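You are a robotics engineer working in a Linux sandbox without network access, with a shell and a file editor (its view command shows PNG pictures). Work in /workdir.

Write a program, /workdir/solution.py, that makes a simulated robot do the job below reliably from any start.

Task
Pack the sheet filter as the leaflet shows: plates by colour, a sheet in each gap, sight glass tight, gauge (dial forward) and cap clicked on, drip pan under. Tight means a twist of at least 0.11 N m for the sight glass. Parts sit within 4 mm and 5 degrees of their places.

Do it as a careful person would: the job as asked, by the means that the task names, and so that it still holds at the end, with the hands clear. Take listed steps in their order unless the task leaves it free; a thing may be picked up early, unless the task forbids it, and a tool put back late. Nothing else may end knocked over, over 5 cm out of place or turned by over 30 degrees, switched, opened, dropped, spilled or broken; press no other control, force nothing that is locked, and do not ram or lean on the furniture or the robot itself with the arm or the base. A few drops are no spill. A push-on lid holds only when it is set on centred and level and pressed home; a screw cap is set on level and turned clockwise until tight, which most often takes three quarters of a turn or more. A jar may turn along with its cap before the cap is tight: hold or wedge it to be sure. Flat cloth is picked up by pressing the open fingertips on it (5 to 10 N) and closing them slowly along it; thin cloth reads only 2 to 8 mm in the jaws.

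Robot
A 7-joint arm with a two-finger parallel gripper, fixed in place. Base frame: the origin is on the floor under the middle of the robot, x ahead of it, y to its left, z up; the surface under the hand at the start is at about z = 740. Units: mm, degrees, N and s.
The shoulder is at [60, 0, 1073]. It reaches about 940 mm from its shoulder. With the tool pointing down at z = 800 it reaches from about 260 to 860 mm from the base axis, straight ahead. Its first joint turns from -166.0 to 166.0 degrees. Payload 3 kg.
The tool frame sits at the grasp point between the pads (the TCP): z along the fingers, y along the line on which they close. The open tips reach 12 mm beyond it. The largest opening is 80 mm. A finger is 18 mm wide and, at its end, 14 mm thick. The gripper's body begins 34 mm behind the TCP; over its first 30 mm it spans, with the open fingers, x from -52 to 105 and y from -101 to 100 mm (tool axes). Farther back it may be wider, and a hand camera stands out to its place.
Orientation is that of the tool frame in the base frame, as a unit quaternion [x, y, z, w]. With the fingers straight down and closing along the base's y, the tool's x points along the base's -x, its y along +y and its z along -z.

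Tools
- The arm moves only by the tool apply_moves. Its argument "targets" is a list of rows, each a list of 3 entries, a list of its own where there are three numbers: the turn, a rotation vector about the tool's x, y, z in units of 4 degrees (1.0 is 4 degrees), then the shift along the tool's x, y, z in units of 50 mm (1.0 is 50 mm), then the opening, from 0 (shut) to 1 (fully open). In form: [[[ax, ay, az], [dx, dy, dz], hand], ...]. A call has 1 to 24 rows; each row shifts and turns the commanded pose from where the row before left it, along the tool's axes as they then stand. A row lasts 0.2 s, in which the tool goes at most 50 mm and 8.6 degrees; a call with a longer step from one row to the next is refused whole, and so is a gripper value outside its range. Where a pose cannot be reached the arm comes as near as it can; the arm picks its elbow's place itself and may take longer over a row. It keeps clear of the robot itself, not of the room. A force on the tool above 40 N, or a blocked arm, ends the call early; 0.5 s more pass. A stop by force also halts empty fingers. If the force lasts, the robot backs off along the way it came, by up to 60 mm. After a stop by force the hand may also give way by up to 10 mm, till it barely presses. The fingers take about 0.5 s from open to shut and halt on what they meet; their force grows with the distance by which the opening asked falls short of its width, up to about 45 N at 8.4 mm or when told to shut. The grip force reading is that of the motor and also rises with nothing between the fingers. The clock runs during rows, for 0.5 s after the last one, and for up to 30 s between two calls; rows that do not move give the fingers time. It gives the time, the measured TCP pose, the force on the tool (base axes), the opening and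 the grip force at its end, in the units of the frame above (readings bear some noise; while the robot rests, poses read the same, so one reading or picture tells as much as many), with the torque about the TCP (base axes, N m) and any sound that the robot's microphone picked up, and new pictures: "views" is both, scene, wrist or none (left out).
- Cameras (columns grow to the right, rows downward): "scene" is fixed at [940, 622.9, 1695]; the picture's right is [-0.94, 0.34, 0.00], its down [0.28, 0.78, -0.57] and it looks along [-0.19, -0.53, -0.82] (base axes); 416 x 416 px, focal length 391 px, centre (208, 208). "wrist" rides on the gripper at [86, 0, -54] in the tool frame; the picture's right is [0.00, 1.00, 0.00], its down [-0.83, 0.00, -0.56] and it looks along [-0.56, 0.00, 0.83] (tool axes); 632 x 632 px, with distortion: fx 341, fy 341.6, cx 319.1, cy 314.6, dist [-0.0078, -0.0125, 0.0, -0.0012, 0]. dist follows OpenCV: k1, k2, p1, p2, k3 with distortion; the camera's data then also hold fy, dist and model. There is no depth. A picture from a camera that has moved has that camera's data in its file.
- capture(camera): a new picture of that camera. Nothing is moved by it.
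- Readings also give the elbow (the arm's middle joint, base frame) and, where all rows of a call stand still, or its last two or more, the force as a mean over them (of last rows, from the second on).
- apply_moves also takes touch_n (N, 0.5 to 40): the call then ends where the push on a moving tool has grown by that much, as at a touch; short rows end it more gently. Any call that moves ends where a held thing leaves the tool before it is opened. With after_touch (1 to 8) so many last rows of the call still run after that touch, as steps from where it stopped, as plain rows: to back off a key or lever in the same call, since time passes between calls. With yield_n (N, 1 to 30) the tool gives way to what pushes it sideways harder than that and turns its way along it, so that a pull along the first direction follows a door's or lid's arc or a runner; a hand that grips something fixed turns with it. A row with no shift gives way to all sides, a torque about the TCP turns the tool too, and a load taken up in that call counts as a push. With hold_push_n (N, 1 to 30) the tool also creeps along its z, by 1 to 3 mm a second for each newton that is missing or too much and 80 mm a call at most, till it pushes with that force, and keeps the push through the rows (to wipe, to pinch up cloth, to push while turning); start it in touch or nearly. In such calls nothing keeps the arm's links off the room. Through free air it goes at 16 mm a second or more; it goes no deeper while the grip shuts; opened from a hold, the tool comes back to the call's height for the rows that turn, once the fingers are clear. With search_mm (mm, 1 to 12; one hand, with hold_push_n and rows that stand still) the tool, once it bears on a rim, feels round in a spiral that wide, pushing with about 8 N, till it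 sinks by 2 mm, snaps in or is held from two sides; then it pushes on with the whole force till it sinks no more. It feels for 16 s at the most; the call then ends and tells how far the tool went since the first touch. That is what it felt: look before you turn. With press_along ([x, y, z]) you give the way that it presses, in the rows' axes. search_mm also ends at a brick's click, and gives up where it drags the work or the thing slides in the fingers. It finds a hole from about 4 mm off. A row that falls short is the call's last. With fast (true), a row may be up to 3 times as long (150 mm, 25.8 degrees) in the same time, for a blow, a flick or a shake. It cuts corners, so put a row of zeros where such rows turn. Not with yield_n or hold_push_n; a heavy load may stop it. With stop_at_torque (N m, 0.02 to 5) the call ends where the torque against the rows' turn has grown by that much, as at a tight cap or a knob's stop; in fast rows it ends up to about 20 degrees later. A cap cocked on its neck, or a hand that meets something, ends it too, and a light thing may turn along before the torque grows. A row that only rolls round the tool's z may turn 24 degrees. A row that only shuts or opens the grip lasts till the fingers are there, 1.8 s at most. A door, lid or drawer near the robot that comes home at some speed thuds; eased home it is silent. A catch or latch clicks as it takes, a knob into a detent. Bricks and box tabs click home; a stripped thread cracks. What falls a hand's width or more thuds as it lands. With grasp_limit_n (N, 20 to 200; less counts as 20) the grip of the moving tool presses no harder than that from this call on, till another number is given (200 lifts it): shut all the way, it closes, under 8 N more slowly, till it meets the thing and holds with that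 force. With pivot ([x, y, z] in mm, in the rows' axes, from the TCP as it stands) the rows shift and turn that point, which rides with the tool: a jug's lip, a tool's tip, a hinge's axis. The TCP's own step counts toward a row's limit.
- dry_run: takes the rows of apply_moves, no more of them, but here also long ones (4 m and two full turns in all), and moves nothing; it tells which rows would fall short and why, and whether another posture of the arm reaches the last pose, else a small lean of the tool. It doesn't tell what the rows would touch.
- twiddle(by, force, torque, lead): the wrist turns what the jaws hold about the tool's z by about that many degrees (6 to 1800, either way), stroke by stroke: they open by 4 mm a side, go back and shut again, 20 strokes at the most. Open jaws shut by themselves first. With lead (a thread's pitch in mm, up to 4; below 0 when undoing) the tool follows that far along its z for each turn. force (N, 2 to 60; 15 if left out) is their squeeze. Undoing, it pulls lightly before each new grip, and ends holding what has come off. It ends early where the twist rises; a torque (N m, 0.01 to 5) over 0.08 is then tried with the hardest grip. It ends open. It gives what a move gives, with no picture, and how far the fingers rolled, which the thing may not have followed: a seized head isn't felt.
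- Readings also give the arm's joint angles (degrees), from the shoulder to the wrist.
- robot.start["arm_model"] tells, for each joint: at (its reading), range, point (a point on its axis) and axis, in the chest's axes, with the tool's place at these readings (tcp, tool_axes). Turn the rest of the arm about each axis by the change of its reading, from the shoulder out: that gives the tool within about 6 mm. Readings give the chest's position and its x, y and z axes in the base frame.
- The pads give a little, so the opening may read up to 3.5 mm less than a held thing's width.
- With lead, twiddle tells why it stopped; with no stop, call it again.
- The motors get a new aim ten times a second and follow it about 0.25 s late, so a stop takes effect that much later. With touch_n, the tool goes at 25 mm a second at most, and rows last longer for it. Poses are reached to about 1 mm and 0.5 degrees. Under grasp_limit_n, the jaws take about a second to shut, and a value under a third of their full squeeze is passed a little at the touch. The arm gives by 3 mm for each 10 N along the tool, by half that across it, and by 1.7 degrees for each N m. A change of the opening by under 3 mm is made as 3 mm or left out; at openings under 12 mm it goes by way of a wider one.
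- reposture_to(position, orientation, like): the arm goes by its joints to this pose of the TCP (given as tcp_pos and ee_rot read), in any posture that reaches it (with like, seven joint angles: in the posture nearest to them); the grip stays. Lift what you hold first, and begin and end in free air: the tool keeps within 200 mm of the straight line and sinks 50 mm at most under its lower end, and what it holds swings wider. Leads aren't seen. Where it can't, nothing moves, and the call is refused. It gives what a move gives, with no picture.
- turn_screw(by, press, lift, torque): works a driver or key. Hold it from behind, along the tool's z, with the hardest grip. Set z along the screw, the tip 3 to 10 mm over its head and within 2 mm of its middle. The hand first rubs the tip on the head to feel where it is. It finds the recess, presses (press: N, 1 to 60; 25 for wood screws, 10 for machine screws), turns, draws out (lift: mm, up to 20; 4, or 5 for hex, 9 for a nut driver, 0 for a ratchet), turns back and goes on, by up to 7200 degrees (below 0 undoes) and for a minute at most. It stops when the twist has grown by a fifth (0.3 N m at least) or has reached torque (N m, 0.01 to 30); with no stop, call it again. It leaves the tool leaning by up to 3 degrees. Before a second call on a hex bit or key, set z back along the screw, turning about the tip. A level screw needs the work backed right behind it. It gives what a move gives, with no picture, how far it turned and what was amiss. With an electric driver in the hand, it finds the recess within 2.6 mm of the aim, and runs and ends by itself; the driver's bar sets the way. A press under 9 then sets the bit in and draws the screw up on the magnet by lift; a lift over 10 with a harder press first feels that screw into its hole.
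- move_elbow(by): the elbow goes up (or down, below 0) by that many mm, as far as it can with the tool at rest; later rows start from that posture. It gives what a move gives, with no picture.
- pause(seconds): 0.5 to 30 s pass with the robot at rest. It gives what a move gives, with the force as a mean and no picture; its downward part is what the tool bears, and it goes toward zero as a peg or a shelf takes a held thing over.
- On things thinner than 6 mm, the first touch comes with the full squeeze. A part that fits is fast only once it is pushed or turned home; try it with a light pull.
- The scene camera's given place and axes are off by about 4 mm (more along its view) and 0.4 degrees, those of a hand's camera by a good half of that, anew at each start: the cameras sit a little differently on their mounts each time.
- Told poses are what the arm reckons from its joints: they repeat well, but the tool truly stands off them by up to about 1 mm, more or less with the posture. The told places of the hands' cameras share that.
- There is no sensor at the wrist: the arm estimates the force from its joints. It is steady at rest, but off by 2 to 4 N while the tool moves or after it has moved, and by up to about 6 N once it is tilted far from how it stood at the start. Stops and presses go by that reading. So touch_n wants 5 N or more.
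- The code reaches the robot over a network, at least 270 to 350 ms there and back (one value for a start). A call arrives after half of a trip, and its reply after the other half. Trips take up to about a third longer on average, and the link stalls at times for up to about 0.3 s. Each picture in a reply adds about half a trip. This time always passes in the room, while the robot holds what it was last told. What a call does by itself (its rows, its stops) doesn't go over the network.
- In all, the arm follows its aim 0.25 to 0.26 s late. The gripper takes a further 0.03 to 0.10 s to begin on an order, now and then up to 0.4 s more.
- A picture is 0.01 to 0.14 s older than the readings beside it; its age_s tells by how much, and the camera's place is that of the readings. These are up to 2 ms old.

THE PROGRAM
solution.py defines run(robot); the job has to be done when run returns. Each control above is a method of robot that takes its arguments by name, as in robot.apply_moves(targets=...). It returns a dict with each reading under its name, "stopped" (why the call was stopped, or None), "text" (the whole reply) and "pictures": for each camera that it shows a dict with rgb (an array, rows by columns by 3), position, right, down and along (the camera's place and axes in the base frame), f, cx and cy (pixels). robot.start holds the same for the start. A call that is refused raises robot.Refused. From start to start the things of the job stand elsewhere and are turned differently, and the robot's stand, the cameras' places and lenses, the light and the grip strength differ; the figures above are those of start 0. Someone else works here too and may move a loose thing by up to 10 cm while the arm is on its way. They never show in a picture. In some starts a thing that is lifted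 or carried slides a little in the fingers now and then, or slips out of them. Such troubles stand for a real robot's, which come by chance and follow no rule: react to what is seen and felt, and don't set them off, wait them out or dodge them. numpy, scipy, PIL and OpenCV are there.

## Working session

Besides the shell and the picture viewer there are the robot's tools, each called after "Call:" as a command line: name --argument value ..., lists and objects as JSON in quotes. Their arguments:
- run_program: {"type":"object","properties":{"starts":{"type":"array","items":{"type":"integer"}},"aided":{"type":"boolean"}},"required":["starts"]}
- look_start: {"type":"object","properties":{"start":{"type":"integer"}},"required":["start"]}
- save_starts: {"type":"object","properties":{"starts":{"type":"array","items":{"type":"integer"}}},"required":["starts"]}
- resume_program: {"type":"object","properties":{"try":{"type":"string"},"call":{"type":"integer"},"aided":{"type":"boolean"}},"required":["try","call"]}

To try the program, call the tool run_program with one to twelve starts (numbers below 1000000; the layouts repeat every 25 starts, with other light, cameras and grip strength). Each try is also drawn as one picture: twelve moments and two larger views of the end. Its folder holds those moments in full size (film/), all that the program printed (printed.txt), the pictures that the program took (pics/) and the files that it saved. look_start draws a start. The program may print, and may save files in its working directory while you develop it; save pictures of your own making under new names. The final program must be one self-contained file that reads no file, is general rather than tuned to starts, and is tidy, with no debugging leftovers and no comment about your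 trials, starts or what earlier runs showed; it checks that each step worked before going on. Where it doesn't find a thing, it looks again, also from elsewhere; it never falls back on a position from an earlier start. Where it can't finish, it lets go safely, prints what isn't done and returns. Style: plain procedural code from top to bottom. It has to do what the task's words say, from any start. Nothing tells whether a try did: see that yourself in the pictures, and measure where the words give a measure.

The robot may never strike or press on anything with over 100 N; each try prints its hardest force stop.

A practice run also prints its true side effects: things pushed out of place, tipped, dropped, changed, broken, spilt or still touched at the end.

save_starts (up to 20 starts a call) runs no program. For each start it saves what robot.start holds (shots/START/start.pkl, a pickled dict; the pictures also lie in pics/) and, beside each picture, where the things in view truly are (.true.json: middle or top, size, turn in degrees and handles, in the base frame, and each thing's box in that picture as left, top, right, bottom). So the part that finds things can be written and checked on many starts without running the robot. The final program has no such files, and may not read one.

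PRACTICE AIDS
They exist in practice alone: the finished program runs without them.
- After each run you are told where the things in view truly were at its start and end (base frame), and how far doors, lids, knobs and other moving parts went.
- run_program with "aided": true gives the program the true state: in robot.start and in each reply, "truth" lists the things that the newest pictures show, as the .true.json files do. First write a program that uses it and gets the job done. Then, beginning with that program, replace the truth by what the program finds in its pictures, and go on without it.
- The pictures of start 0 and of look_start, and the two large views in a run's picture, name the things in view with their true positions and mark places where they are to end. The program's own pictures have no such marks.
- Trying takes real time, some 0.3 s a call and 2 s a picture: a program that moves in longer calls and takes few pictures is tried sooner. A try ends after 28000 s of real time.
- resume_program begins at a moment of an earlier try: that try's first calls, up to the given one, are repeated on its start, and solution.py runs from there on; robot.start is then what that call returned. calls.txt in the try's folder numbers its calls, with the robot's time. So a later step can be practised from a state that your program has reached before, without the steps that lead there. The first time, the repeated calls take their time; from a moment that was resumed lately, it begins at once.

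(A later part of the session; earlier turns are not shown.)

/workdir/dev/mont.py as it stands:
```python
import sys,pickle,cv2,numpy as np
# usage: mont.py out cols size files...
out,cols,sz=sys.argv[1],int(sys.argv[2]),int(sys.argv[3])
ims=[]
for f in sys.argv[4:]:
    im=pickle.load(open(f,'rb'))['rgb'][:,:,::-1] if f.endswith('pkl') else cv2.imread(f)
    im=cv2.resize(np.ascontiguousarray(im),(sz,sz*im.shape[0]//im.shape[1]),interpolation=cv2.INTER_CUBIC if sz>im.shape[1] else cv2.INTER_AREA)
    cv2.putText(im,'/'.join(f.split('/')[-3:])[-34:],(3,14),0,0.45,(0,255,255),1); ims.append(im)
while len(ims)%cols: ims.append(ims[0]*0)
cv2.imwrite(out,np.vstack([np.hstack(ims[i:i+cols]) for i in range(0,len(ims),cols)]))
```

```bash
cd /workdir && cat dev/src/h_survey.py dev/src/i_grips.py
```

```text
# ---------------------------------------------------------------- finding the things

def others_than(job, *names):
    return [thing for name, thing in job["things"].items() if name not in names]


def middle_of(job, name):
    shape, T = job["things"][name]
    return carry(T, shape["middle"])


def on_filter(job, x, y, z, yaw=0):
    return job["things"]["filter"][1] @ flat(x, y, z, yaw)


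def facing_front(job, T):
    """Of the two poses that a thing which looks the same from both ends may have, the one that faces as the filter."""
    return T @ flat(0, 0, 0, 180 * (angle_between(T[:3, 0], on_filter(job, 0, 0, 0)[:3, 0]) > 90))


def look_round(job, target, distances, bearings, pitch=65, name=None):
    return [look_at(job, target, distances, bearing, pitch, name) for bearing in bearings]


def calibrate(job, views, T, reaches):
    """Fits the filter's pose together with the hand camera's seat on its mount."""
    T, _ = refine(views, FILTER, T, others_than(job, "filter"), FILTER["play"], reaches,
                  camera_play=(3, 3, 5, 0.4, 0.4, 0.4))
    job["correction"] = inverse(views[0]["told"]) @ views[0]["eye"]
    job["things"]["filter"] = FILTER, T


def find_filter(job):
    """Sweeps the table from high up, then looks at the filter from three sides. Gives all the pictures.

    Which end is which shows in the gauge's socket and the sight glass's stud."""
    views, foot = [], job["arm"]["point"][0] * (1, 1, 0) + TABLE * Z
    for bearings in ((30, 0, -30), (-60, 60), (90, -90), (45, 15, -15, -45)):
        views += [look_at(job, foot + 600 * turn(Z, bearing)[:, 0], (500, 560), pitch=68) for bearing in bearings]
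        rating, T = search(views, FILTER, foot + 400 * X, 750, [])
        if rating < 0.12:
            continue
        views += look_round(job, carry(T, 80 * Z), (330, 380, 430), (0, -75, 75))
        calibrate(job, views, search(views[-3:], FILTER, T[:3, 3], 60, [])[1], (12, 8, 6, 4, 3, 2, 2))
        ways = [fit(views[-3:], FILTER, on_filter(job, 0, 0, 0, yaw), []) for yaw in (0, 180)]
        ports = [refine(views[-3:], PORTS, T, [(FILTER, T)], (0.3, 0.3, 0.3, 0, 0, 0.1), (3, 2))[1] for _, T in ways]
        rating, T = ways[np.argmax(ports)]
        note(job, f"filter", rating, T)
        log(job, f"ports {ports[0]:.2f} {ports[1]:.2f}")
        if rating > 0.25 and abs(ports[0] - ports[1]) > 0.1:
            calibrate(job, views, T, (4, 3, 2, 2))
            return views
    raise Trouble("the filter is not to be seen")


def find(job, name, shape, views, centre, reach):
    """Searches the pictures for a thing. If it isn't in them, looks again from elsewhere and searches more widely."""
    others, close = others_than(job, name), (230, 280, 350, 430, 480)
    rating, T = search(views, shape, centre, reach, others)
    for attempt in range(3):
        note(job, name, rating, T)
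        if rating > 0.33:
            break
        if attempt == 0:
            fresh = look_round(job, centre if rating < 0.15 else carry(T, shape["middle"]), close, (-60, 0, 60), 75)
        else:
            reach += 150
            fresh = [view for way in ways_round(120) for view in look_round(
                job, centre + 0.4 * reach * turn(Z, 60 * attempt) @ way, close[2:], (-30, 30))]
        rating, T = best_of([(rating, T), search(fresh, shape, centre, reach, others, 20)])
    if rating < 0.25:
        raise Trouble(f"the {name} is not to be seen")
    job["things"][name] = shape, T


def find_row(job, row, names, views, centre):
    """Finds a holder with its flat things."""
    find(job, names[0], row, views, centre, 450)
    T = job["things"][names[0]][1]
    for name, (shape, place) in zip(names, row["parts"]):
        job["homes"][name] = facing_front(job, T @ place)
        job["things"][name] = shape, job["homes"][name]


def survey(job):
    """Finds the filter, what stands round it and the parts. The hand stays high until the tall things are known."""
    views = find_filter(job)
    inlet_side, outlet_side = on_filter(job, -250, 0, 40)[:3, 3], on_filter(job, 320, 0, 0)[:3, 3]
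    views += look_round(job, inlet_side, (430, 480), (0,)) + look_round(job, outlet_side, (450, 500), (0, -50, 50))
    with suppress(Trouble):
        find(job, "leaflet", LEAFLET, views[-7:], middle_of(job, "filter"), 550)
    find_row(job, PLATE_ROW, ["plate holder"] + PLATES, views[-7:], inlet_side)
    find_row(job, SHEET_ROW, ["sheet holder"] + SHEETS, views[-7:], inlet_side)
    find(job, "drip pan", PAN, views[-7:], outlet_side, 450)
    with suppress(Trouble):
        find(job, "stave rack", RACK, views[-3:], outlet_side, 380)
    job["floor"] = TABLE + 100

    views = views[-7:] + [look_at(job, on_filter(job, x, 0, 110)[:3, 3], (200, 240, 290), bearing, pitch)
                          for x, bearing, pitch in ((60, 60, 45), (0, 0, 80), (-60, -60, 45))]
    calibrate(job, views, on_filter(job, 0, 0, 0), (4, 3, 2, 2))
    note(job, "filter", *fit(views, FILTER, on_filter(job, 0, 0, 0), others_than(job, "filter")))
    views = views[4:7] + look_round(job, outlet_side, (280, 330, 380), (-60, 0, 60), 70)
    for name, shape in (("gauge", GAUGE), ("sight glass", GLASS), ("board", BOARD)):
        find(job, name, shape, views, outlet_side, 230)
    job["things"]["board"] = BOARD, facing_front(job, job["things"]["board"][1])
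    rating, T = search(views, CAP, outlet_side, 230, others_than(job))
    note(job, "cap", rating, T)
    if rating > 0.2:
        job["things"]["cap"] = CAP, T
    job["floor"] = TABLE


# ---------------------------------------------------------------- choosing grips

def drawn_back(tools, distance=50):
    return tools @ pose(-distance * Z)


def way_out(job, tools, distance, aside):
    """Tool poses drawn back along the fingers. Where the hand is in under the filter's rails, it steps away from them
    on the first 17 mm, by no more than aside."""
    back, front = drawn_back(tools, distance), on_filter(job, 0, -140, 0)
    depth = (tools[..., :3, 3] - front[:3, 3]) @ front[:3, 1]
    back[..., :3, 3] -= min(1, distance / 17) * np.clip(depth, 0, aside)[..., None] * front[:3, 1]
    return back


def hindrance(job, tools):
    """An added cost for tool poses like those on the way to which the hand has met something."""
    body = [(0, 100, -60, 1), (0, -100, -60, 1), (0, 0, 0, 1)]
    return sum(150 * (np.abs((tools - tool) @ np.transpose(body)).max((1, 2)) < 25) for tool in job["hindered"])


def rate_grips(job, name, T, grips, placing=False, need=1.0):
    """For each family of grips that the arm can make on a thing at a pose: the least cost, and the grip."""
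    shape, best = job["things"][name][0], {}
    if not grips:
        return best
    tools = T @ np.array([grip["pose"] for grip in grips])
    tilt = np.degrees(np.arccos(np.clip(-tools[:, 2, 2], -1, 1)))
    openings = np.array([grip["thickness"] + shape["release"] if placing else grip["opening"] for grip in grips])
    lifted, bother = raised(tools, shape["lift"]), 0.6 * tilt + hindrance(job, tools)
    tools[:, 2, 3] += [placing * grip["drop"] for grip in grips]
    paths = np.stack([tools, drawn_back(tools, 25), drawn_back(tools), lifted], 1)
    for opening in np.unique(openings[tilt < 70]):
        some = np.flatnonzero((openings == opening) & (tilt < 70))
        for k, cost in zip(some, rate_paths(job, paths[some], opening, (name,), need)[:, -1]):
            family, cost = grips[k]["family"] or id(grips[k]), cost + bother[k] + grips[k]["cost"] / 2
            if cost < best.get(family, (np.inf,))[0]:
                best[family] = cost, grips[k]
    return best


def link(taking, placing):
    """The cheapest way to take a thing and place it without changing the hold: cost, first grip and second grip."""
    return min(((taking[family][0] + placing[family][0], taking[family][1], placing[family][1])
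                for family in taking if family in placing), key=lambda way: way[0], default=(np.inf, None, None))


def free_stands(job, name):
    """Poses in which a thing can be set down on bare table between the other things, within easy reach."""
    shape, others = job["things"][name][0], others_than(job, name)
    known = [carry(T, other["corners"] * (other is not LEAFLET))[:, :2] for other, T in others]
    hull = ConvexHull(np.vstack(known + [on_filter(job, 0, PAN_ENTRY - 60, 0)[:2, 3]])).equations
    spots = carry(on_filter(job, 0, 0, 0), np.mgrid[-500:500:15, -400:400:15, 5:6].reshape(3, -1).T)
    spots = spots[(spots[:, :2] @ hull[:, :2].T + hull[:, 2] < -20).all(1)]
    room = np.minimum(distance_to(others, spots), distance_to(others, spots + 80 * Z))
    reach = np.linalg.norm((spots - job["arm"]["point"][0])[:, :2], axis=1)
    chosen = []
    for k in np.argsort(0.15 * np.abs(reach - 560) - room):
        roomy = room[k] > min(shape["radius"], 65)
        if roomy and len(chosen) < 6 and all(np.linalg.norm(spots[k] - spot) > 90 for spot in chosen):
            chosen.append(spots[k])
    stands = [flat(*spot[:2], TABLE, yaw) @ pose(-carry(rest, shape["middle"]) * (1, 1, 0)) @ rest
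              for spot in chosen for rest, span in shape["stands"] for yaw in range(0, span, 45)]
    return [T for T in stands if distance_to(others, carry(T, shape["at"])).min() > 6]


def square_up(job, name):
    """Settles what no picture can tell: a lying glass's roll, and which way round a plate or a sheet is. A thing
    that seems to sink into the table is raised."""
    shape, T = job["things"][name]
    if name in PLATES + SHEETS:
        T = facing_front(job, T)
    if shape is PAN:
        T = flat(*T[:2, 3], TABLE, yaw_of(T))
    if shape is GLASS and angle_between(T[:3, 2], Z) > 20:
        level = unit(np.cross(Z, T[:3, 2]))
        T = pose(T[:3, 3], np.c_[level, np.cross(T[:3, 2], level), T[:3, 2]])
    job["things"][name] = shape, raised(T, max(0, TABLE - carry(T, shape["corners"])[:, 2].min()))


def plan_move(job, name, goal, most_lean=180):
    """The next move of a thing towards its goal: its cost, the grips to take and to place it, and where it is placed.

    Where one hold won't do, the thing is first set down on the table, twice at the most."""
    square_up(job, name)
    shape, T = job["things"][name]
    here = rate_grips(job, name, T, shape["grips"])
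    there = rate_grips(job, name, goal, [grip for grip in shape["grips"] if grip["lean"] <= most_lean], True)
    ways = [(*link(here, there), goal)]
    for stops in (1, 2):
        if min(way[0] for way in ways) < 150 * stops or not (here and there):
            break
        grips = [grip for grip in shape["grips"] if stops == 2 or grip["family"] or id(grip) in here.keys() | there]
        stands = free_stands(job, name)
        rated = [rate_grips(job, name, stand, grips, need=2) for stand in stands]
        last = [link(some, there)[0] for some in rated]
        for stand, some, finish in zip(stands, rated, last):
            cost, take, place = link(here, some)
            if take and stops == 2:
                finish = min(link(some, other)[0] + rest + 40 for other, rest in zip(rated, last))
            ways.append((cost + finish + 40, take, place, stand))
    log(job, f"plan {name}: direct {ways[0][0]:.0f} best {min(w[0] for w in ways):.0f} of {len(ways)} here {len(here)} there {len(there)}")
    return min(ways, key=lambda way: way[0])


def ease_of(job, name, wanted):
    """How many ways there are to take a thing. The wanted ones count most, and those that lack some room a little."""
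    shape, T = job["things"][name]
    return sum(weight * (20 if family in wanted else 1) for need, weight in ((2, 1), (-8, 0.2), (-25, 0.04))
               for family in rate_grips(job, name, T, shape["grips"], need=need))


def on_top_of(job, base):
    """The names of a thing and of those that lie or stand on it."""
    shape, T = job["things"][base]
    return [base] + [name for name in job["things"] if name != base and "holder" in shape
                     and (np.abs(carry(inverse(T), middle_of(job, name))) < shape["corners"].max(0))[:2].all()]


def shifted(job, names, shift):
    """The job as it would be with some things shifted."""
    return job | dict(things={name: (shape, pose(shift * (name in names)) @ T)
                              for name, (shape, T) in job["things"].items()})


def gap_round(job, names):
    points = np.vstack([carry(T, shape["at"]) for shape, T in map(job["things"].get, names)])
    return distance_to(others_than(job, *names), points).min()


def pad_grips(job, name):
    """Ways to press the nearly shut fingers on a thing from above."""
    shape, T = job["things"][name]
    pads = carry(T, np.reshape(shape.get("pads", []), (-1, 3)))
    if shape is not PAN:
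        pads = pads[distance_to([(shape, T)], pads + 3 * Z) > 2]
    grips = [make_grip(pad + tip_depth(lean) * Z, turn(Z, yaw_of(T)) @ way, lean, 0, PAD_OPENING, 70 + 0.6 * lean)
             for pad in pads for way in ways_round(15) for lean in (0, 4, 8, 15, 30, 45)]
    return [grip | dict(pose=inverse(T) @ grip["pose"]) for grip in grips]


def plan_drags(job, base):
    """The ways in which a thing can be drawn along the table, each as a grip and a shift.

    A holder stays within 40 mm of where it was found."""
    names, grips, ways = on_top_of(job, base), pad_grips(job, base), []
    if not grips:
        return ways
    shape, T = job["things"][base]
    home = job["homes"].setdefault(base, T) if "holder" in shape else T
    tools, gap = T @ np.array([grip["pose"] for grip in grips]), min(4, gap_round(job, names) - 1)
    first = rate_paths(job, np.stack([drawn_back(tools), tools], 1), PAD_OPENING, (base,))[:, -1]
    first += [grip["cost"] for grip in grips]
    some = np.flatnonzero(np.isfinite(first))
    for way in ways_round(30) if len(some) else ():
        shift = (home - T)[:3, 3] * (1, 1, 0) + 40 * way
        if all(gap_round(shifted(job, names, share * shift), names) > gap for share in (0.3, 0.6, 1)):
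            ends = pose(shift) @ tools[some]
            paths = np.stack([pose(shift / 2) @ tools[some], ends, drawn_back(ends)], 1)
            cost = first[some] + rate_paths(job, paths, PAD_OPENING, names)[:, -1]
            if np.isfinite(cost.min()):
                ways.append((grips[some[cost.argmin()]], shift))
    return ways
```

```bash
cd /workdir && cat dev/src/k_steps.py dev/src/b_shapes.py
```

```text
# ---------------------------------------------------------------- the steps

def slot_in(job, goal):
    """Lowers a plate into its slot, or a sheet into its gap."""
    held, nudges = job["held"], ((0, 0), (0.9, 0), (-0.9, 0), (0, 2), (0, -2))
    if held["shape"] is SHEET:
        set_down(job, goal, nudges, ledge=TABLE + 146.5)
        held["pose"] = inverse(tool_pose(job)) @ goal
    else:
        set_down(job, goal, nudges, 5)


def press(job, rows, force, **options):
    """Pushes the held thing straight down with a steady force."""
    send(job, rest_rows(job, rows), hold_push_n=force, press_along=(-job["aim"][2, :3]).tolist(), **options)
    job["aim"] = tool_pose(job)
    check_hold(job)


def height_over(job, goal):
    return (tool_pose(job) @ job["held"]["pose"])[2, 3] - goal[2, 3]


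def seat(job, goal):
    """Lowers the held thing onto its stud or into its socket, and feels round for that if it comes down on the rim."""
    for x, y in NUDGES:
        look_in_hand(job)
        if height_over(job, goal) > 10:
            slide(job, carrying(job, goal @ flat(x, y, 0), job["held"]["shape"]["lift"]))
            slide(job, carrying(job, goal @ flat(x, y, 0), 18), 15)
        feel_to(job, raised(job["aim"], min(0, 3 - height_over(job, goal))), 7)
        log(job, f"touches at {height_over(job, goal):.1f}")
        if height_over(job, goal) > 8:
            press(job, 12, 9, search_mm=4)
        if height_over(job, goal) < 8:
            return
        slide(job, raised(job["aim"], 30), 15)
    raise Trouble(f"the {job['held']['name']} doesn't find its seat")


def click_on(job, goal):
    """Presses the held thing home till it clicks, or till it holds against a light pull."""
    for _ in range(3):
        job["clicked"] = False
        seat(job, goal)
        for force in (14, 22, 30):
            if not job["clicked"]:
                press(job, 8, force)
        press(job, 8, 1)
        if job["clicked"] or slide(job, raised(job["aim"], 8), 4, touch_n=6) and height_over(job, goal) < 2.5:
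            return
        log(job, f"no snap at {height_over(job, goal):.1f}")
        slide(job, raised(job["aim"], 30), 15)
    raise Trouble(f"the {job['held']['name']} doesn't click on")


def screw_on(job, goal):
    """Sets the sight glass on its stud and turns it clockwise till it has twice held against the full twist."""
    seat(job, goal)
    stops = 0
    for _ in range(6):
        job["reply"] = job["robot"].twiddle(by=720, force=20, torque=0.25, lead=1.6)
        job["aim"], job["hand"] = tool_pose(job), width(job) / 80
        stops = stops + 1 if "torque" in str(job["reply"]["stopped"]) else 0
        if stops == 2:
            return
    raise Trouble("the sight glass doesn't come tight")


def plan_stroke(job, travelled, need=1.0):
    """The grip, or the press of the fingers, that takes the pan furthest along its way under the filter, and how far.

    The hand has to be able to draw back anywhere on that way. As it does so it steps away from the filter, as far as
    the pan's front wall lets it."""
    start, best = job["things"]["drip pan"][1], (-np.inf, None, None)
    stops = np.linspace(travelled, PAN_HOME, int(abs(PAN_HOME - travelled) / 3) + 2)
    poses = np.array([start] + [on_filter(job, 0, y, 1) for y in stops])
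    choice = [grip | dict(aside=12 if y < -50 else np.clip(y + 28, 0, 12))
              for grip in PAN["grips"] + PAN_PUSHES + pad_grips(job, "drip pan") for y in [grip["pose"][1, 3]]]
    for opening in {grip["opening"] for grip in choice}:
        grips = [grip for grip in choice if grip["opening"] == opening]
        tools = poses @ np.array([grip["pose"] for grip in grips])[:, None]
        asides = np.array([grip["aside"] for grip in grips])[:, None]
        along = rate_paths(job, tools, opening, ("drip pan",), need)
        for distance in (8, 17, 34, 50):
            some = np.flatnonzero(np.isfinite(along[:, 2]))
            back = way_out(job, tools[some], distance, asides[some])
            along[some] = np.maximum(along[some], rate_paths(job, back, opening, ("drip pan",), need))
        for grip, costs in zip(grips, along[:, 1:]):
            count = np.isfinite(costs).sum()
            merit = (count + 5 * (count == len(stops))) / (100 + costs[count - 1] + 2 * grip["cost"])
            if count > 1 and merit > best[0]:
                best = merit, grip, stops[count - 1]
    if best[1] is None and need < -1:
        raise Trouble("there is no room to move the drip pan on")
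    return best[1:] if best[1] else plan_stroke(job, travelled, need - 1.5)


def clear_entry(job):
    """Pushes the empty sheet holder a little aside if its end stands where the pan has to go in."""
    shape, T = job["things"]["sheet holder"]
    lane = np.vstack([carry(on_filter(job, 0, y, 0), PAN["at"]) for y in (PAN_ENTRY, PAN_ENTRY + 50)])
    gaps = [distance_to([(shape, T @ flat(-shift, 0, 0))], lane).min() for shift in range(40)]
    if gaps[0] > 4:
        return
    shift = next((shift for shift, gap in enumerate(gaps) if gap > 12), 40)
    paths = np.array([[drawn_back(T @ push), T @ push, T @ flat(-shift - 15, 0, 0) @ push] for push in HOLDER_PUSHES])
    cost = rate_paths(job, paths[:, :2], 0)[:, -1] + rate_paths(job, paths, 0, ("sheet holder",))[:, -1]
    if np.isinf(cost.min()):
        raise Trouble("the sheet holder is in the drip pan's way")
    above, beside, end = paths[cost.argmin()]
    log(job, f"room: push holder {shift} {cost.min().round()} {HOLDER_PUSHES[cost.argmin()][:3, 1:].T.round(1).tolist()}")
    set_opening(job, 0)
    travel(job, above)
    if feel_to(job, beside) < 2.5:
        job["things"]["sheet holder"] = shape, T @ flat(feel_to(job, end, 12) - shift, 0, 0)
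    slide(job, pose(8 * T[:3, 0]) @ drawn_back(job["aim"], 4))
    go_out(job)


def fetch_pan(job):
    bring(job, "drip pan", on_filter(job, 0, PAN_ENTRY, 0), set_down)


def fittings_bar_pan(job):
    """Whether the gauge and the sight glass, once they are on, would keep the arm from fetching the pan."""
    fitted = {name: (shape, on_filter(job, *PLACES[name]))
              for name, shape in (("gauge", GAUGE), ("sight glass", GLASS), ("cap", CAP))}
    later = job | dict(things=job["things"] | fitted)
    ends = job["things"]["drip pan"][1], on_filter(job, 0, PAN_ENTRY, 0)
    return np.isinf(link(*[rate_grips(later, "drip pan", T, PAN["grips"], need=3) for T in ends])[0])


def make_stroke(job, grip, end):
    """Moves the pan along its way: held in the jaws, drawn by the fingers pressed on it, or pushed by its knob."""
    name, goal = "drip pan", on_filter(job, 0, end, 0)
    missing = (goal - job["things"][name][1])[:3, 3] * (1, 1, 0)
    if grip["thickness"]:
        take_hold(job, name, grip)
        slide(job, carrying(job, goal @ flat(0, -missing @ goal[:3, 1], 1.5)), 5)
        feel_to(job, carrying(job, goal, 1.5))
        slide(job, raised(job["aim"], -1.5))
        release(job)
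    elif grip["opening"] == PAD_OPENING:
        drag(job, name, grip, missing)
    else:
        close_in(job, name, grip)
        feel_to(job, goal @ grip["pose"])
        job["things"][name] = PAN, tool_pose(job) @ inverse(grip["pose"])
        go_out(job, grip["aside"])


def slide_pan_under(job):
    """Sets the pan down in front of the filter and moves it in, changing the hold as often as the room demands."""
    name, slack, reason = "drip pan", 1, "the drip pan doesn't go under"
    locate(job, name)
    for _ in range(30):
        travelled = (inverse(on_filter(job, 0, 0, 0)) @ job["things"][name][1])[1, 3]
        try:
            if not pan_on_its_way(job):
                fetch_pan(job)
                continue
            if travelled > PAN_HOME - slack:
                return
            grip, end = plan_stroke(job, travelled)
            log(job, f"stroke {travelled:.0f} to {end:.0f} grip {grip['pose'][:3, 3].round()} lean {grip['lean']} o{grip['opening']}")
            make_stroke(job, grip, end)
            slack = 3 if end > PAN_HOME - 3 else 1
            if confirm(job, name, [take_picture(job)], (4, 4, 0, 0, 0, 3), 0.55, PAN["doubts"]):
                continue
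        except Trouble as trouble:
            log(job, "TROUBLE", trouble)
            reason, slack = str(trouble), 3
            if job["held"]:
                release(job)
            let_go(job)
        locate(job, name)
    raise Trouble(reason)


def fit_part(job, name):
    """One step of the leaflet."""
    goal = on_filter(job, *PLACES[name])
    if name in PLATES + SHEETS:
        bring(job, name, goal, slot_in, most_lean=40)
    elif name == "gauge":
        clear_entry(job)
        if fittings_bar_pan(job):
            locate(job, "drip pan")
            fetch_pan(job)
        locate(job, "sight glass")
        locate(job, name)
        bring(job, name, goal, click_on)
    elif name == "sight glass":
        locate(job, name)
        bring(job, name, goal, screw_on, most_lean=0)
    elif name == "cap":
        job["things"].setdefault(name, (CAP, job["things"]["board"][1] @ flat(0, 70, 7)))
        locate(job, name)
        bring(job, name, goal, click_on, most_lean=60)
    else:
        slide_pan_under(job)


def insist(job, step, *details):
    """Does a step. If it fails, frees the hand and does it once more."""
    try:
        step(job, *details)
    except (Trouble, job["robot"].Refused) as trouble:  # DEVAS
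        log(job, "TROUBLE again:", trouble)
        let_go(job)
        step(job, *details)


def run(robot):
    start = robot.start
    job = dict(robot=robot, reply=start, arm=make_arm(start), things={}, homes={}, floor=TABLE + 265, held=None,
               hand=1.0, clicked=False, hindered=[], correction=np.eye(4), left=list(PLACES))
    rest = job["aim"] = tool_pose(job)
    job["mount"] = inverse(rest) @ make_view(start["pictures"]["wrist"])["told"]
    job["balance"] = white_balance(start["pictures"]["wrist"])
    try:
        insist(job, survey)
        while job["left"]:
            insist(job, fit_part, job["left"][0])
            job["left"].pop(0)
        print("The filter is packed.")
    except (Trouble, robot.Refused) as trouble:
        print(f"Stopped: {trouble}. Not done: {', '.join(job['left'])}.")
    try:
        if job["held"]:
            let_go(job)
        insist(job, travel, raised(rest, 60))
    except (Trouble, robot.Refused) as trouble:
        print(f"The hand stays where it is: {trouble}.")

# ---------------------------------------------------------------- the things

def filter_solids():
    solids = []
    for s in (-1, 1):
        solids += [("green", np.vstack([box(s * 55.2, s * 79, -80, 80, 0, 141),
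                                        box(s * 58.1, s * 77.4, -77.1, 77.1, 141, 144.3)])),
                   ("green", box(s * 79, s * 101.2, -57.6, 57.6, 0, 5.6)),
                   (None, box(-55, 55, s * 63.2, s * 71.8, 100, 116)),
                   (None, box(-55, 55, s * 32, s * 38, 29, 40)),
                   (None, rod(9, (s * 79, 0, 92), (s * 128, 0, 92))),
                   (None, rod(4.5, (s * 128, 0, 92), (s * 146, 0, 92)))]
        solids += [(None, np.vstack([box(x - 8.2, x + 8.2, s * 63.2, s * 71.8, 116, 127),
                                     box(x - 6, x + 6, s * 66.3, s * 71.8, 127, 131.5)]))
                   for x in (-26, 0, 26)]
    return solids + [(None, box(-55, 55, 73.5, 77, 0, 12))]


def make_grip(point, closing, lean, thickness, gap, cost=0, pointing=-Z, back=0, family=None):
    """A way to hold a thing: the tool's pose in the thing's axes, leaning about the line on which the jaws close.

    The grips of one family differ only by a turn about a round thing's axis."""
    along = turn(closing, lean) @ pointing
    return dict(pose=pose(np.subtract(point, back * along), np.c_[np.cross(closing, along), closing, along]),
                thickness=thickness, opening=thickness + gap, cost=cost, family=family, lean=abs(lean),
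                aside=0, drop=0)


def tip_depth(lean):
    """How far a leaning finger reaches below the grasp point."""
    return 12 * np.cos(np.radians(lean)) + 9 * abs(np.sin(np.radians(lean)))


def lying(middle, height, axis, degrees):
    """A rest in which a thing is turned about an axis, with its middle at a height above the table."""
    return pose(height * Z, turn(axis, degrees)) @ pose(np.negative(middle)), 360


def slot_rests(middle):
    """How a flat thing may stand in or about its holder after a fall: upright, on a corner, or leaning."""
    tipped = [(middle + 8, X, 10), (middle + 18, X, 22), (middle + 9, Y, 12), (middle + 6, Y, 27)]
    return [(pose(10 * Z), 180)] + [lying(middle * Z, *way) for way in tipped]


def ways_round(step):
    return [turn(Z, degrees)[:, 0] for degrees in range(0, 360, step)]


# A model's "rests" are the ways in which it may lie, each with the range of yaws that differ. Its "play" is how
# far a fit may shift and turn it, and "doubts" are poses, in its own axes, that a fit may confuse. "lift" is how far
# it is lifted clear, "stands" how it may be set down meanwhile, and "pads" where the fingers may press on it.
LEVEL, WIDE, UPRIGHT, LOOSE = (8, 8, 0, 0, 0, 6), (20, 20, 0, 0, 0, 10), (8, 8, 3, 4, 4, 6), (6, 6, 6, 6, 6, 12)


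def plate_model(colour):
    shape = make_shape([(colour, np.vstack([box(-9.85, 9.85, -59.6, 59.6, 0, 101.2),
                                            box(-6.8, 6.8, -59.6, 59.6, 101.2, 104.3)])),
                        (colour, box(-4.1, 4.1, -76, 76, 82, 93.6)),
                        (colour, box(-3.5, 3.5, -14.6, 14.6, 104.3, 126))])
    grips = [make_grip((0, 0, 106.3 + tip_depth(lean)), way, lean, 7, gap, cost)
             for way in (X, -X) for lean in range(-40, 41, 10) for gap, cost in ((23, 0), (5.5, 30))]
    grips += [make_grip((0, 0, 106.3 + tip_depth(lean)), way, lean, 29, 16, 60)
              for way in (Y, -Y) for lean in range(-30, 31, 10)]
    grips += [make_grip(116 * Z, way, lean, 29, 16, 100, back=8) for way in (Y, -Y) for lean in (-60, -45, 45, 60)]
    return shape | dict(rests=slot_rests(63) + [lying(63 * Z, 10, Y, 90)], play=UPRIGHT, grips=grips, lift=140,
                        stands=[(pose(), 180)], release=5.5, pads=[(x, 0, z) for x in (-10, 10) for z in (40, 60)])


def sheet_model():
    """A sheet is best taken deep in the jaws. It then slides the last bit of its way into the filter by itself."""
    grips = [make_grip((0, y, 107 - drop + tip_depth(lean)), way, lean, 4, gap,
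                       cost + 4 * (16 - drop) + (0 if y * way[0] > 0 and -30 < lean < 0 else 50)) | dict(drop=drop)
             for y in (-28, 28) for way in (X, -X) for lean in range(-40, 41, 10) for gap, cost in ((20, 0), (9, 30))
             for drop in (16, 8, 0)]
    return make_shape([("grey", box(-2, 2, -60, 60, 0, 120))], 6, fewest=6) | dict(
        rests=slot_rests(60), play=UPRIGHT, grips=grips, lift=140, stands=[], release=9)


def row_model(shapes, pitch, length, height):
    """Flat things side by side in a holder, as one model."""
    places = [flat(pitch * (k - (len(shapes) - 1) / 2), 0, 10) for k in range(len(shapes))]
    solids = [(colour, carry(T, corners)) for shape, T in zip(shapes, places) for colour, corners in shape["solids"]]
    holder = make_shape([(None, box(-length / 2, length / 2, -45, 45, 0, height))], 10) | dict(holder=True, lift=45)
    return make_shape(solids) | dict(rests=[(pose(), 360)], play=LEVEL, doubts=[pose(-pitch * X), pose(pitch * X)],
                                     parts=[(holder, pose()), *zip(shapes, places)])


def gauge_model():
    shape = make_shape([("black", np.vstack([rod(radius, (0, -y, 52), (0, y, 52), 32)
                                             for radius, y in ((24.9, 9.4), (23.4, 10.9))])),
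                        ("white", rod(22.7, (0, -11, 52), (0, -10, 52), 32)),
                        ("brass", post(4.4, 1, 13.4)), ("brass", post(8.8, 13.4, 20.8, sides=6)),
                        ("brass", post(4.6, 20.8, 28))], 3)
    grips = [make_grip(52 * Z, way, lean, 22, 24, back=2) for way in (Y, -Y) for lean in range(-120, 121, 15)]
    grips += [make_grip(52 * Z, side * turn(Y, roll) @ X, lean, 50, 14, 10 + 0.2 * abs(roll) + 3 * back,
                        turn(Y, roll) @ -Z, back)
              for roll in range(-52, 53, 13) for side in (-1, 1) for lean in range(-140, 141, 10)
              for back in (2, 7, 12)]
    pads = [(x, y, z) for y in (-11, 11) for x, z in ((0, 52), (13, 52), (-13, 52), (0, 39), (0, 65))]
    on_face, on_rim = [[lying(52 * Z, height, axis, s * degrees) for s in (1, -1)]
                       for height, axis, degrees in ((15, X, 90), (25, Y, 68))]
    return shape | dict(rests=[(pose(12 * Z), 360), *on_face, *on_rim], play=LOOSE, grips=grips, lift=45, release=14,
                        stands=[lying(52 * Z, 11, X, -90), lying(52 * Z, 11, X, 90), *on_rim], pads=pads)


def glass_model():
    shape = make_shape([("grey", post(16, 0, 13)), ("grey", post(14, 13, 56.5)),
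                        ("grey", post(16, 56.5, 65.3)), ("brass", post(3.8, 65.3, 78))], 3)
    grips = [make_grip(z * Z, way, lean, 32, 20, back=4, family=(z, lean)) for way in ways_round(15)
             for z, leans in ((61, range(-120, 121, 15)), (7, (-135, -120, -105, -90, -75, 75, 90, 105, 120, 135)))
             for lean in leans]
    return shape | dict(rests=[(pose(6 * Z), 1), lying(33 * Z, 21, X, 90), lying(33 * Z, 34, X, 70)], play=LOOSE,
                        grips=grips, lift=45, release=16, stands=[(pose(), 1), lying(33 * Z, 16, X, 90)])


def cap_model():
    shape = make_shape([("yellow", post(10.9, 0, 12.8)),
                        ("yellow", np.vstack([post(10.9, 12.8, 17), post(9.1, 17, 19)])),
                        (None, post(6.7, -0.1, 1))], 3, underside=True)
    grips = [make_grip((2 + tip_depth(lean)) * Z, way, lean, 22, 20, 0.3 * abs(lean), family=(lean,))
             for way in ways_round(15) for lean in range(-45, 46, 15)]
    grips += [make_grip(z * Z, way, lean, 22, 20, 40, back=9, family=(lean,)) for way in ways_round(15)
              for z, leans in ((13, (-60, -50, 50, 60)), (4, (-126, -120, 120, 126))) for lean in leans]
    return shape | dict(rests=[(pose(7 * Z), 1), lying(9.5 * Z, 15, X, 90)], play=(6, 6, 4, 0, 0, 12), grips=grips,
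                        doubts=[pose(19 * Z, turn(X, 180))], lift=45, release=14,
                        stands=[(pose(), 1), lying(9.5 * Z, 19, X, 90)])


def pan_model():
    def tray(x, front, back, bevel, heights):
        half = (x, front), (x, back - bevel), (x - bevel, back)
        return np.array([(side * x, y, z) for side in (-1, 1) for x, y in half for z in heights])

    shape = make_shape([("grey", tray(51.9, -49.3, 92.7, 7.6, (0, 18))),
                        (None, tray(48.9, -46.3, 89.7, 5.8, (17, 18.05))),
                        ("grey", box(-11.8, 11.8, -92.9, -49.3, 0, 3.2)), ("black", post(8.8, 3.2, 28.2, y=-81.3))])
    grips = [make_grip((0, -81.3, 6 + tip_depth(lean)), way, lean, 18, 18)
             for way in (X, -X) for lean in (-45, -30, -20, -10, 0, 10, 20, 30, 45)]
    grips += [make_grip((x, y, 4.5 + tip_depth(lean)), way, lean, 3, 19, 12 + 0.2 * abs(y - 10))
              for x in (-50.4, 50.4) for y in range(-33, 73, 7) for way in (X, -X)
              for lean in (-30, -15, -8, -4, 0, 4, 8, 15, 30)]
    grips += [make_grip((x, 91.2, 4.5 + tip_depth(lean)), way, lean, 3, 19, 60)
              for x in (-30, 0, 30) for way in (Y, -Y) for lean in (-15, 0, 15)]
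    pads = [(x, y, 3) for x in (-25, 0, 25) for y in range(-28, 71, 4)]
    pads += [(x, y, 28.2) for x in (-12, 0, 12) for y in (-92, -86, -80)]
    return shape | dict(rests=[(pose(), 360)], play=LEVEL, grips=grips, lift=45, release=14, stands=[(pose(), 360)],
                        pads=pads, doubts=[pose(y * Y) for y in range(-99, 16, 6)])


def holder_push(closing, lean, y):
    """A tool pose with the shut fingertips beside the sheet holder's end, 15 mm from its last rib."""
    tool = make_grip((0, y, 16 + tip_depth(lean)), closing, lean, 0, 0)["pose"]
    return pose((101.5 - carry(tool, box(-9, 9, -14, 14, 5, 12))[:, 0].min()) * X) @ tool


PORTS = make_shape([(None, post(11.2, 92, 128.5, x=-114)), (None, post(6, 127.5, 128.55, x=-114)),
                    (None, post(10.2, 92, 108.6, x=114)), (None, post(6.6, 108.6, 124, x=114, y=-1.8))], 2)
FILTER = make_shape(filter_solids() + PORTS["solids"]) | dict(rests=[(pose(), 360)], play=WIDE)
RED, BLUE, SHEET = plate_model("red"), plate_model("blue"), sheet_model()
PLATE_ROW, SHEET_ROW = row_model([RED, RED, BLUE, BLUE], 50, 200, 26), row_model([SHEET] * 5, 38, 192, 34)
GAUGE, GLASS, CAP, PAN = gauge_model(), glass_model(), cap_model(), pan_model()
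# Ways to set the fingertips against the front of the pan's knob.
PAN_PUSHES = [make_grip((x, -90.1 - tip_depth(90 - lean), z + tip_depth(lean)), way, lean * way[0], 0, gap, 40 + abs(x))
              for x, gap in ((0, 0), (-7, 0), (7, 0), (-22, 30), (22, 30)) for z in (6, 11, 16) for way in (X, -X)
              for lean in (0, 3, 6, 9, 14, 22)]
HOLDER_PUSHES = [holder_push(way, lean, y) for way in ways_round(15) for lean in (0, 5, 10, 20) for y in (-15, 0, 15)]
BOARD = make_shape([("pale", box(-27.8, 27.8, -104.7, 104.7, 0, 8)), ("pale", post(13.8, 8, 23.6, y=-72.1)),
                    (None, post(5.4, 22.6, 23.65, y=-72.1))], margin=8) | dict(
    rests=[(pose(), 360)], play=LEVEL, doubts=[pose(-15 * Y), pose(15 * Y)], holder=True,
    pads=[(x, y, 8) for x in (-14, 14) for y in range(-25, 96, 15)])
LEAFLET = make_shape([("grey", np.vstack([box(-210, 210, -96.5, -93, 0, 1), box(-210, 210, 55, 58, 263, 265)])),
                      (None, box(-210, 210, -94, 96.5, 0, 3))], 8, margin=15) | dict(
    rests=[(pose(), 360)], play=WIDE, doubts=[pose(x * X) for x in range(-210, 211, 21)])
RACK = make_shape([("brown", box(x - 14, x + 14, y - 5, y + 5, 20, 110)) for x in range(-84, 85, 42) for y in (-40, 40)]
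                  + [(None, box(-112, 112, -62, 62, 0, 10)), ("pale", box(-105, 105, -20, 20, 9, 10.1))], 8) | dict(
    rests=[(pose(), 180)], play=LEVEL)
```

```bash
cd /workdir && ls runs/037_start1034/pics | head -20; ls runs | grep -E "start(9|34|59|84)$"; python3 dev/mont.py view/a.png 3 500 runs/037_start1034/pics/000_wrist.png runs/037_start1034/pics/000_scene.png $(ls runs/037_start1034/pics/*wrist.png | sed -n '2,5p')
```

```text
000_scene.json
000_scene.png
000_wrist.json
000_wrist.png
002_wrist.json
002_wrist.png
005_wrist.json
005_wrist.png
007_wrist.json
007_wrist.png
010_wrist.json
010_wrist.png
013_wrist.json
013_wrist.png
016_wrist.json
016_wrist.png
019_wrist.json
019_wrist.png
022_wrist.json
022_wrist.png
006_start9
008_start9
017_start9
019_start9
020_start9
025_start34
026_start59
031_start84
```

View /workdir/view/a.png

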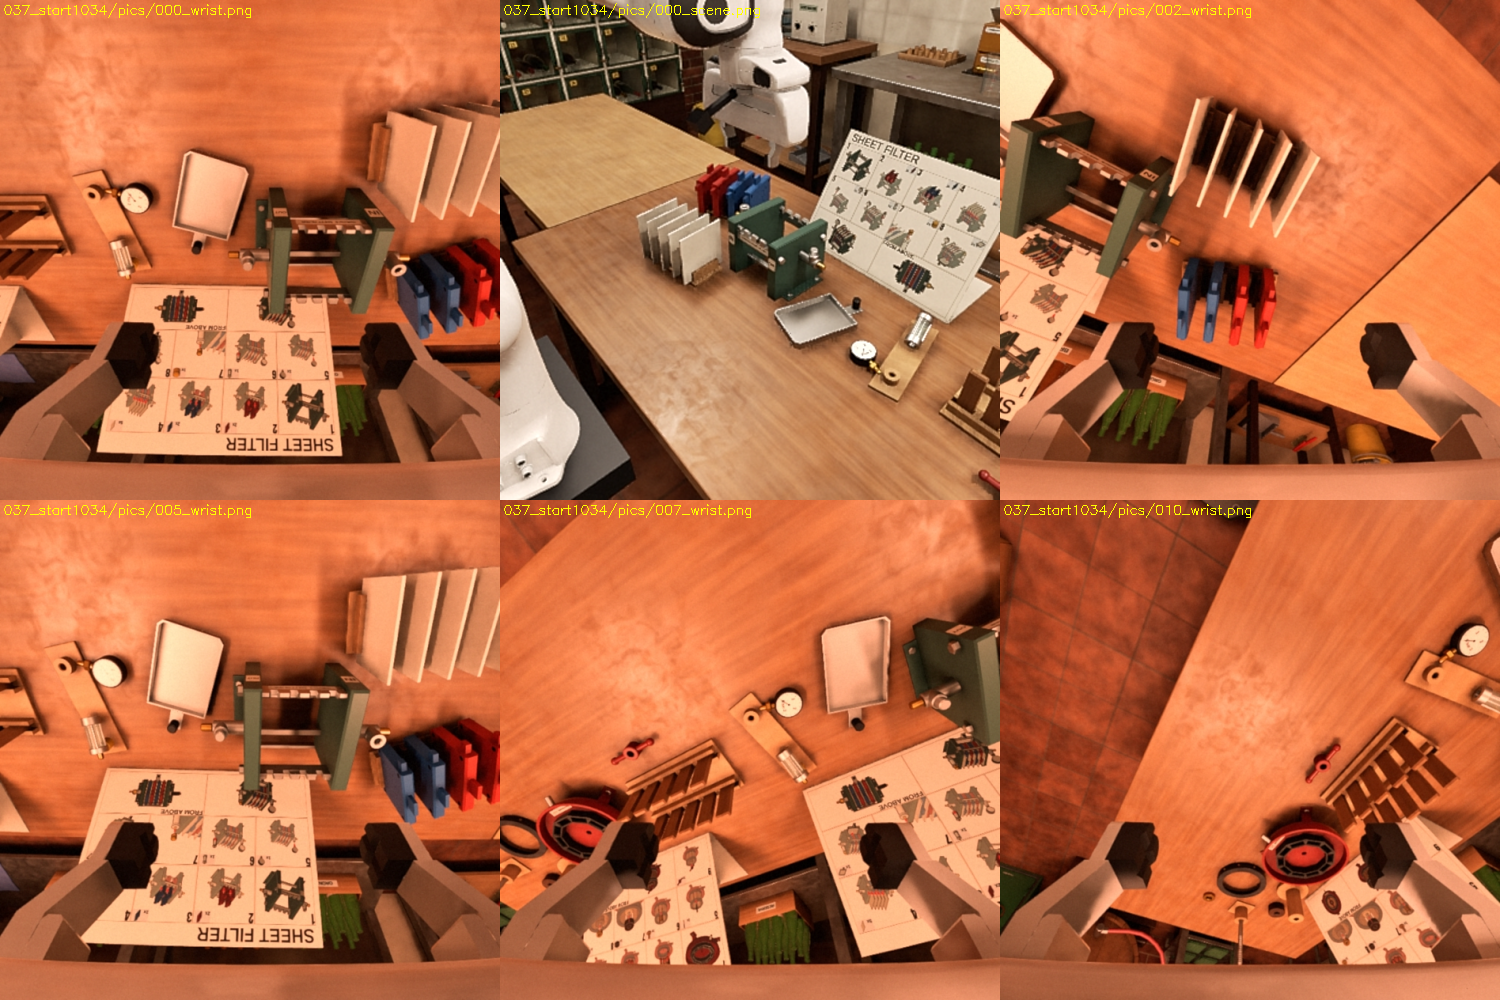

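```bash
cd /workdir && cat > /tmp/g3.py <<'E'
import cv2,glob,numpy as np
def stats(p):
    im=cv2.imread(p)[:,:,::-1].astype(float)
    body=np.median(im[600:628,200:430].reshape(-1,3),0)
    px=im[:380].reshape(-1,3); L=np.log(px+3)
    hue=np.median(np.diff(L,axis=1),0)
    return body,np.median(px,0),hue
for p in ['runs/037_start1034/pics/000_wrist.png','runs/031_start84/pics/000_wrist.png','runs/026_start59/pics/000_wrist.png','runs/025_start34/pics/000_wrist.png','shots/2011/pics/000_wrist.png','shots/2009/pics/000_wrist.png','shots/2034/pics/000_wrist.png']:
    b,w,h=stats(p); print(p,b,np.diff(np.log(b)).round(2),w,h.round(2))
R=[]
for p in sorted(glob.glob('shots/*/pics/000_wrist.png')+glob.glob('runs/03*/pics/000_wrist.png')):
    b,w,h=stats(p); R.append([*np.diff(np.log(b+3)),*h])
R=np.array(R); print(np.percentile(R,[0,1,5,25,50,75,95,99,100],axis=0).round(2))
im=cv2.imread('runs/037_start1034/pics/000_wrist.png')[:,:,::-1]
for n,(x,y) in dict(leaflet=(270,372),leaflet2=(200,560),sheet=(520,190),pan=(265,245),wood=(300,80),wood2=(150,180),green=(350,310),dial=(178,245),board=(140,270),blue=(545,360),red=(612,370),finger=(90,530)).items(): print(n,np.median(im[y-2:y+3,x-2:x+3].reshape(-1,3),0))
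E
python3 /tmp/g3.py; python3 dev/mont.py view/a.png 3 500 runs/031_start84/pics/000_wrist.png runs/026_start59/pics/000_wrist.png runs/025_start34/pics/000_wrist.png shots/2011/pics/000_wrist.png shots/2009/pics/000_wrist.png shots/2034/pics/000_wrist.png
```

```text
runs/037_start1034/pics/000_wrist.png [185. 102.  67.] [-0.6  -0.42] [228. 116.  66.] [-0.64 -0.52]
runs/031_start84/pics/000_wrist.png [137. 109.  84.] [-0.23 -0.26] [181. 147. 113.] [-0.19 -0.26]
runs/026_start59/pics/000_wrist.png [127. 112. 103.] [-0.13 -0.08] [160. 126. 101.] [-0.22 -0.2 ]
runs/025_start34/pics/000_wrist.png [158. 125.  97.] [-0.23 -0.25] [223. 175. 129.] [-0.23 -0.28]
shots/2011/pics/000_wrist.png [186. 165. 150.] [-0.12 -0.1 ] [143.  94.  71.] [-0.38 -0.27]
shots/2009/pics/000_wrist.png [140. 112.  88.] [-0.22 -0.24] [185. 143. 102.] [-0.25 -0.32]
shots/2034/pics/000_wrist.png [159. 132. 109.] [-0.19 -0.19] [196. 156. 118.] [-0.21 -0.24]
[[-0.58 -0.74 -0.64 -0.52]
 [-0.42 -0.55 -0.34 -0.34]
 [-0.31 -0.39 -0.3  -0.32]
 [-0.21 -0.21 -0.25 -0.28]
 [-0.15 -0.17 -0.21 -0.25]
 [-0.12 -0.13 -0.18 -0.22]
 [-0.07 -0.08 -0.09 -0.16]
 [-0.03 -0.04 -0.04 -0.11]
 [-0.02 -0.03 -0.02 -0.1 ]]
leaflet [255. 178. 126.]
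leaflet2 [254. 189. 137.]
sheet [248. 153. 104.]
pan [254. 186. 142.]
wood [229. 108.  56.]
wood2 [255. 152. 102.]
green [113.  97.  63.]
dial [255. 218. 170.]
board [255. 157.  91.]
blue [9. 2. 3.]
red [254.  57.  37.]
finger [106.  57.  32.]
```

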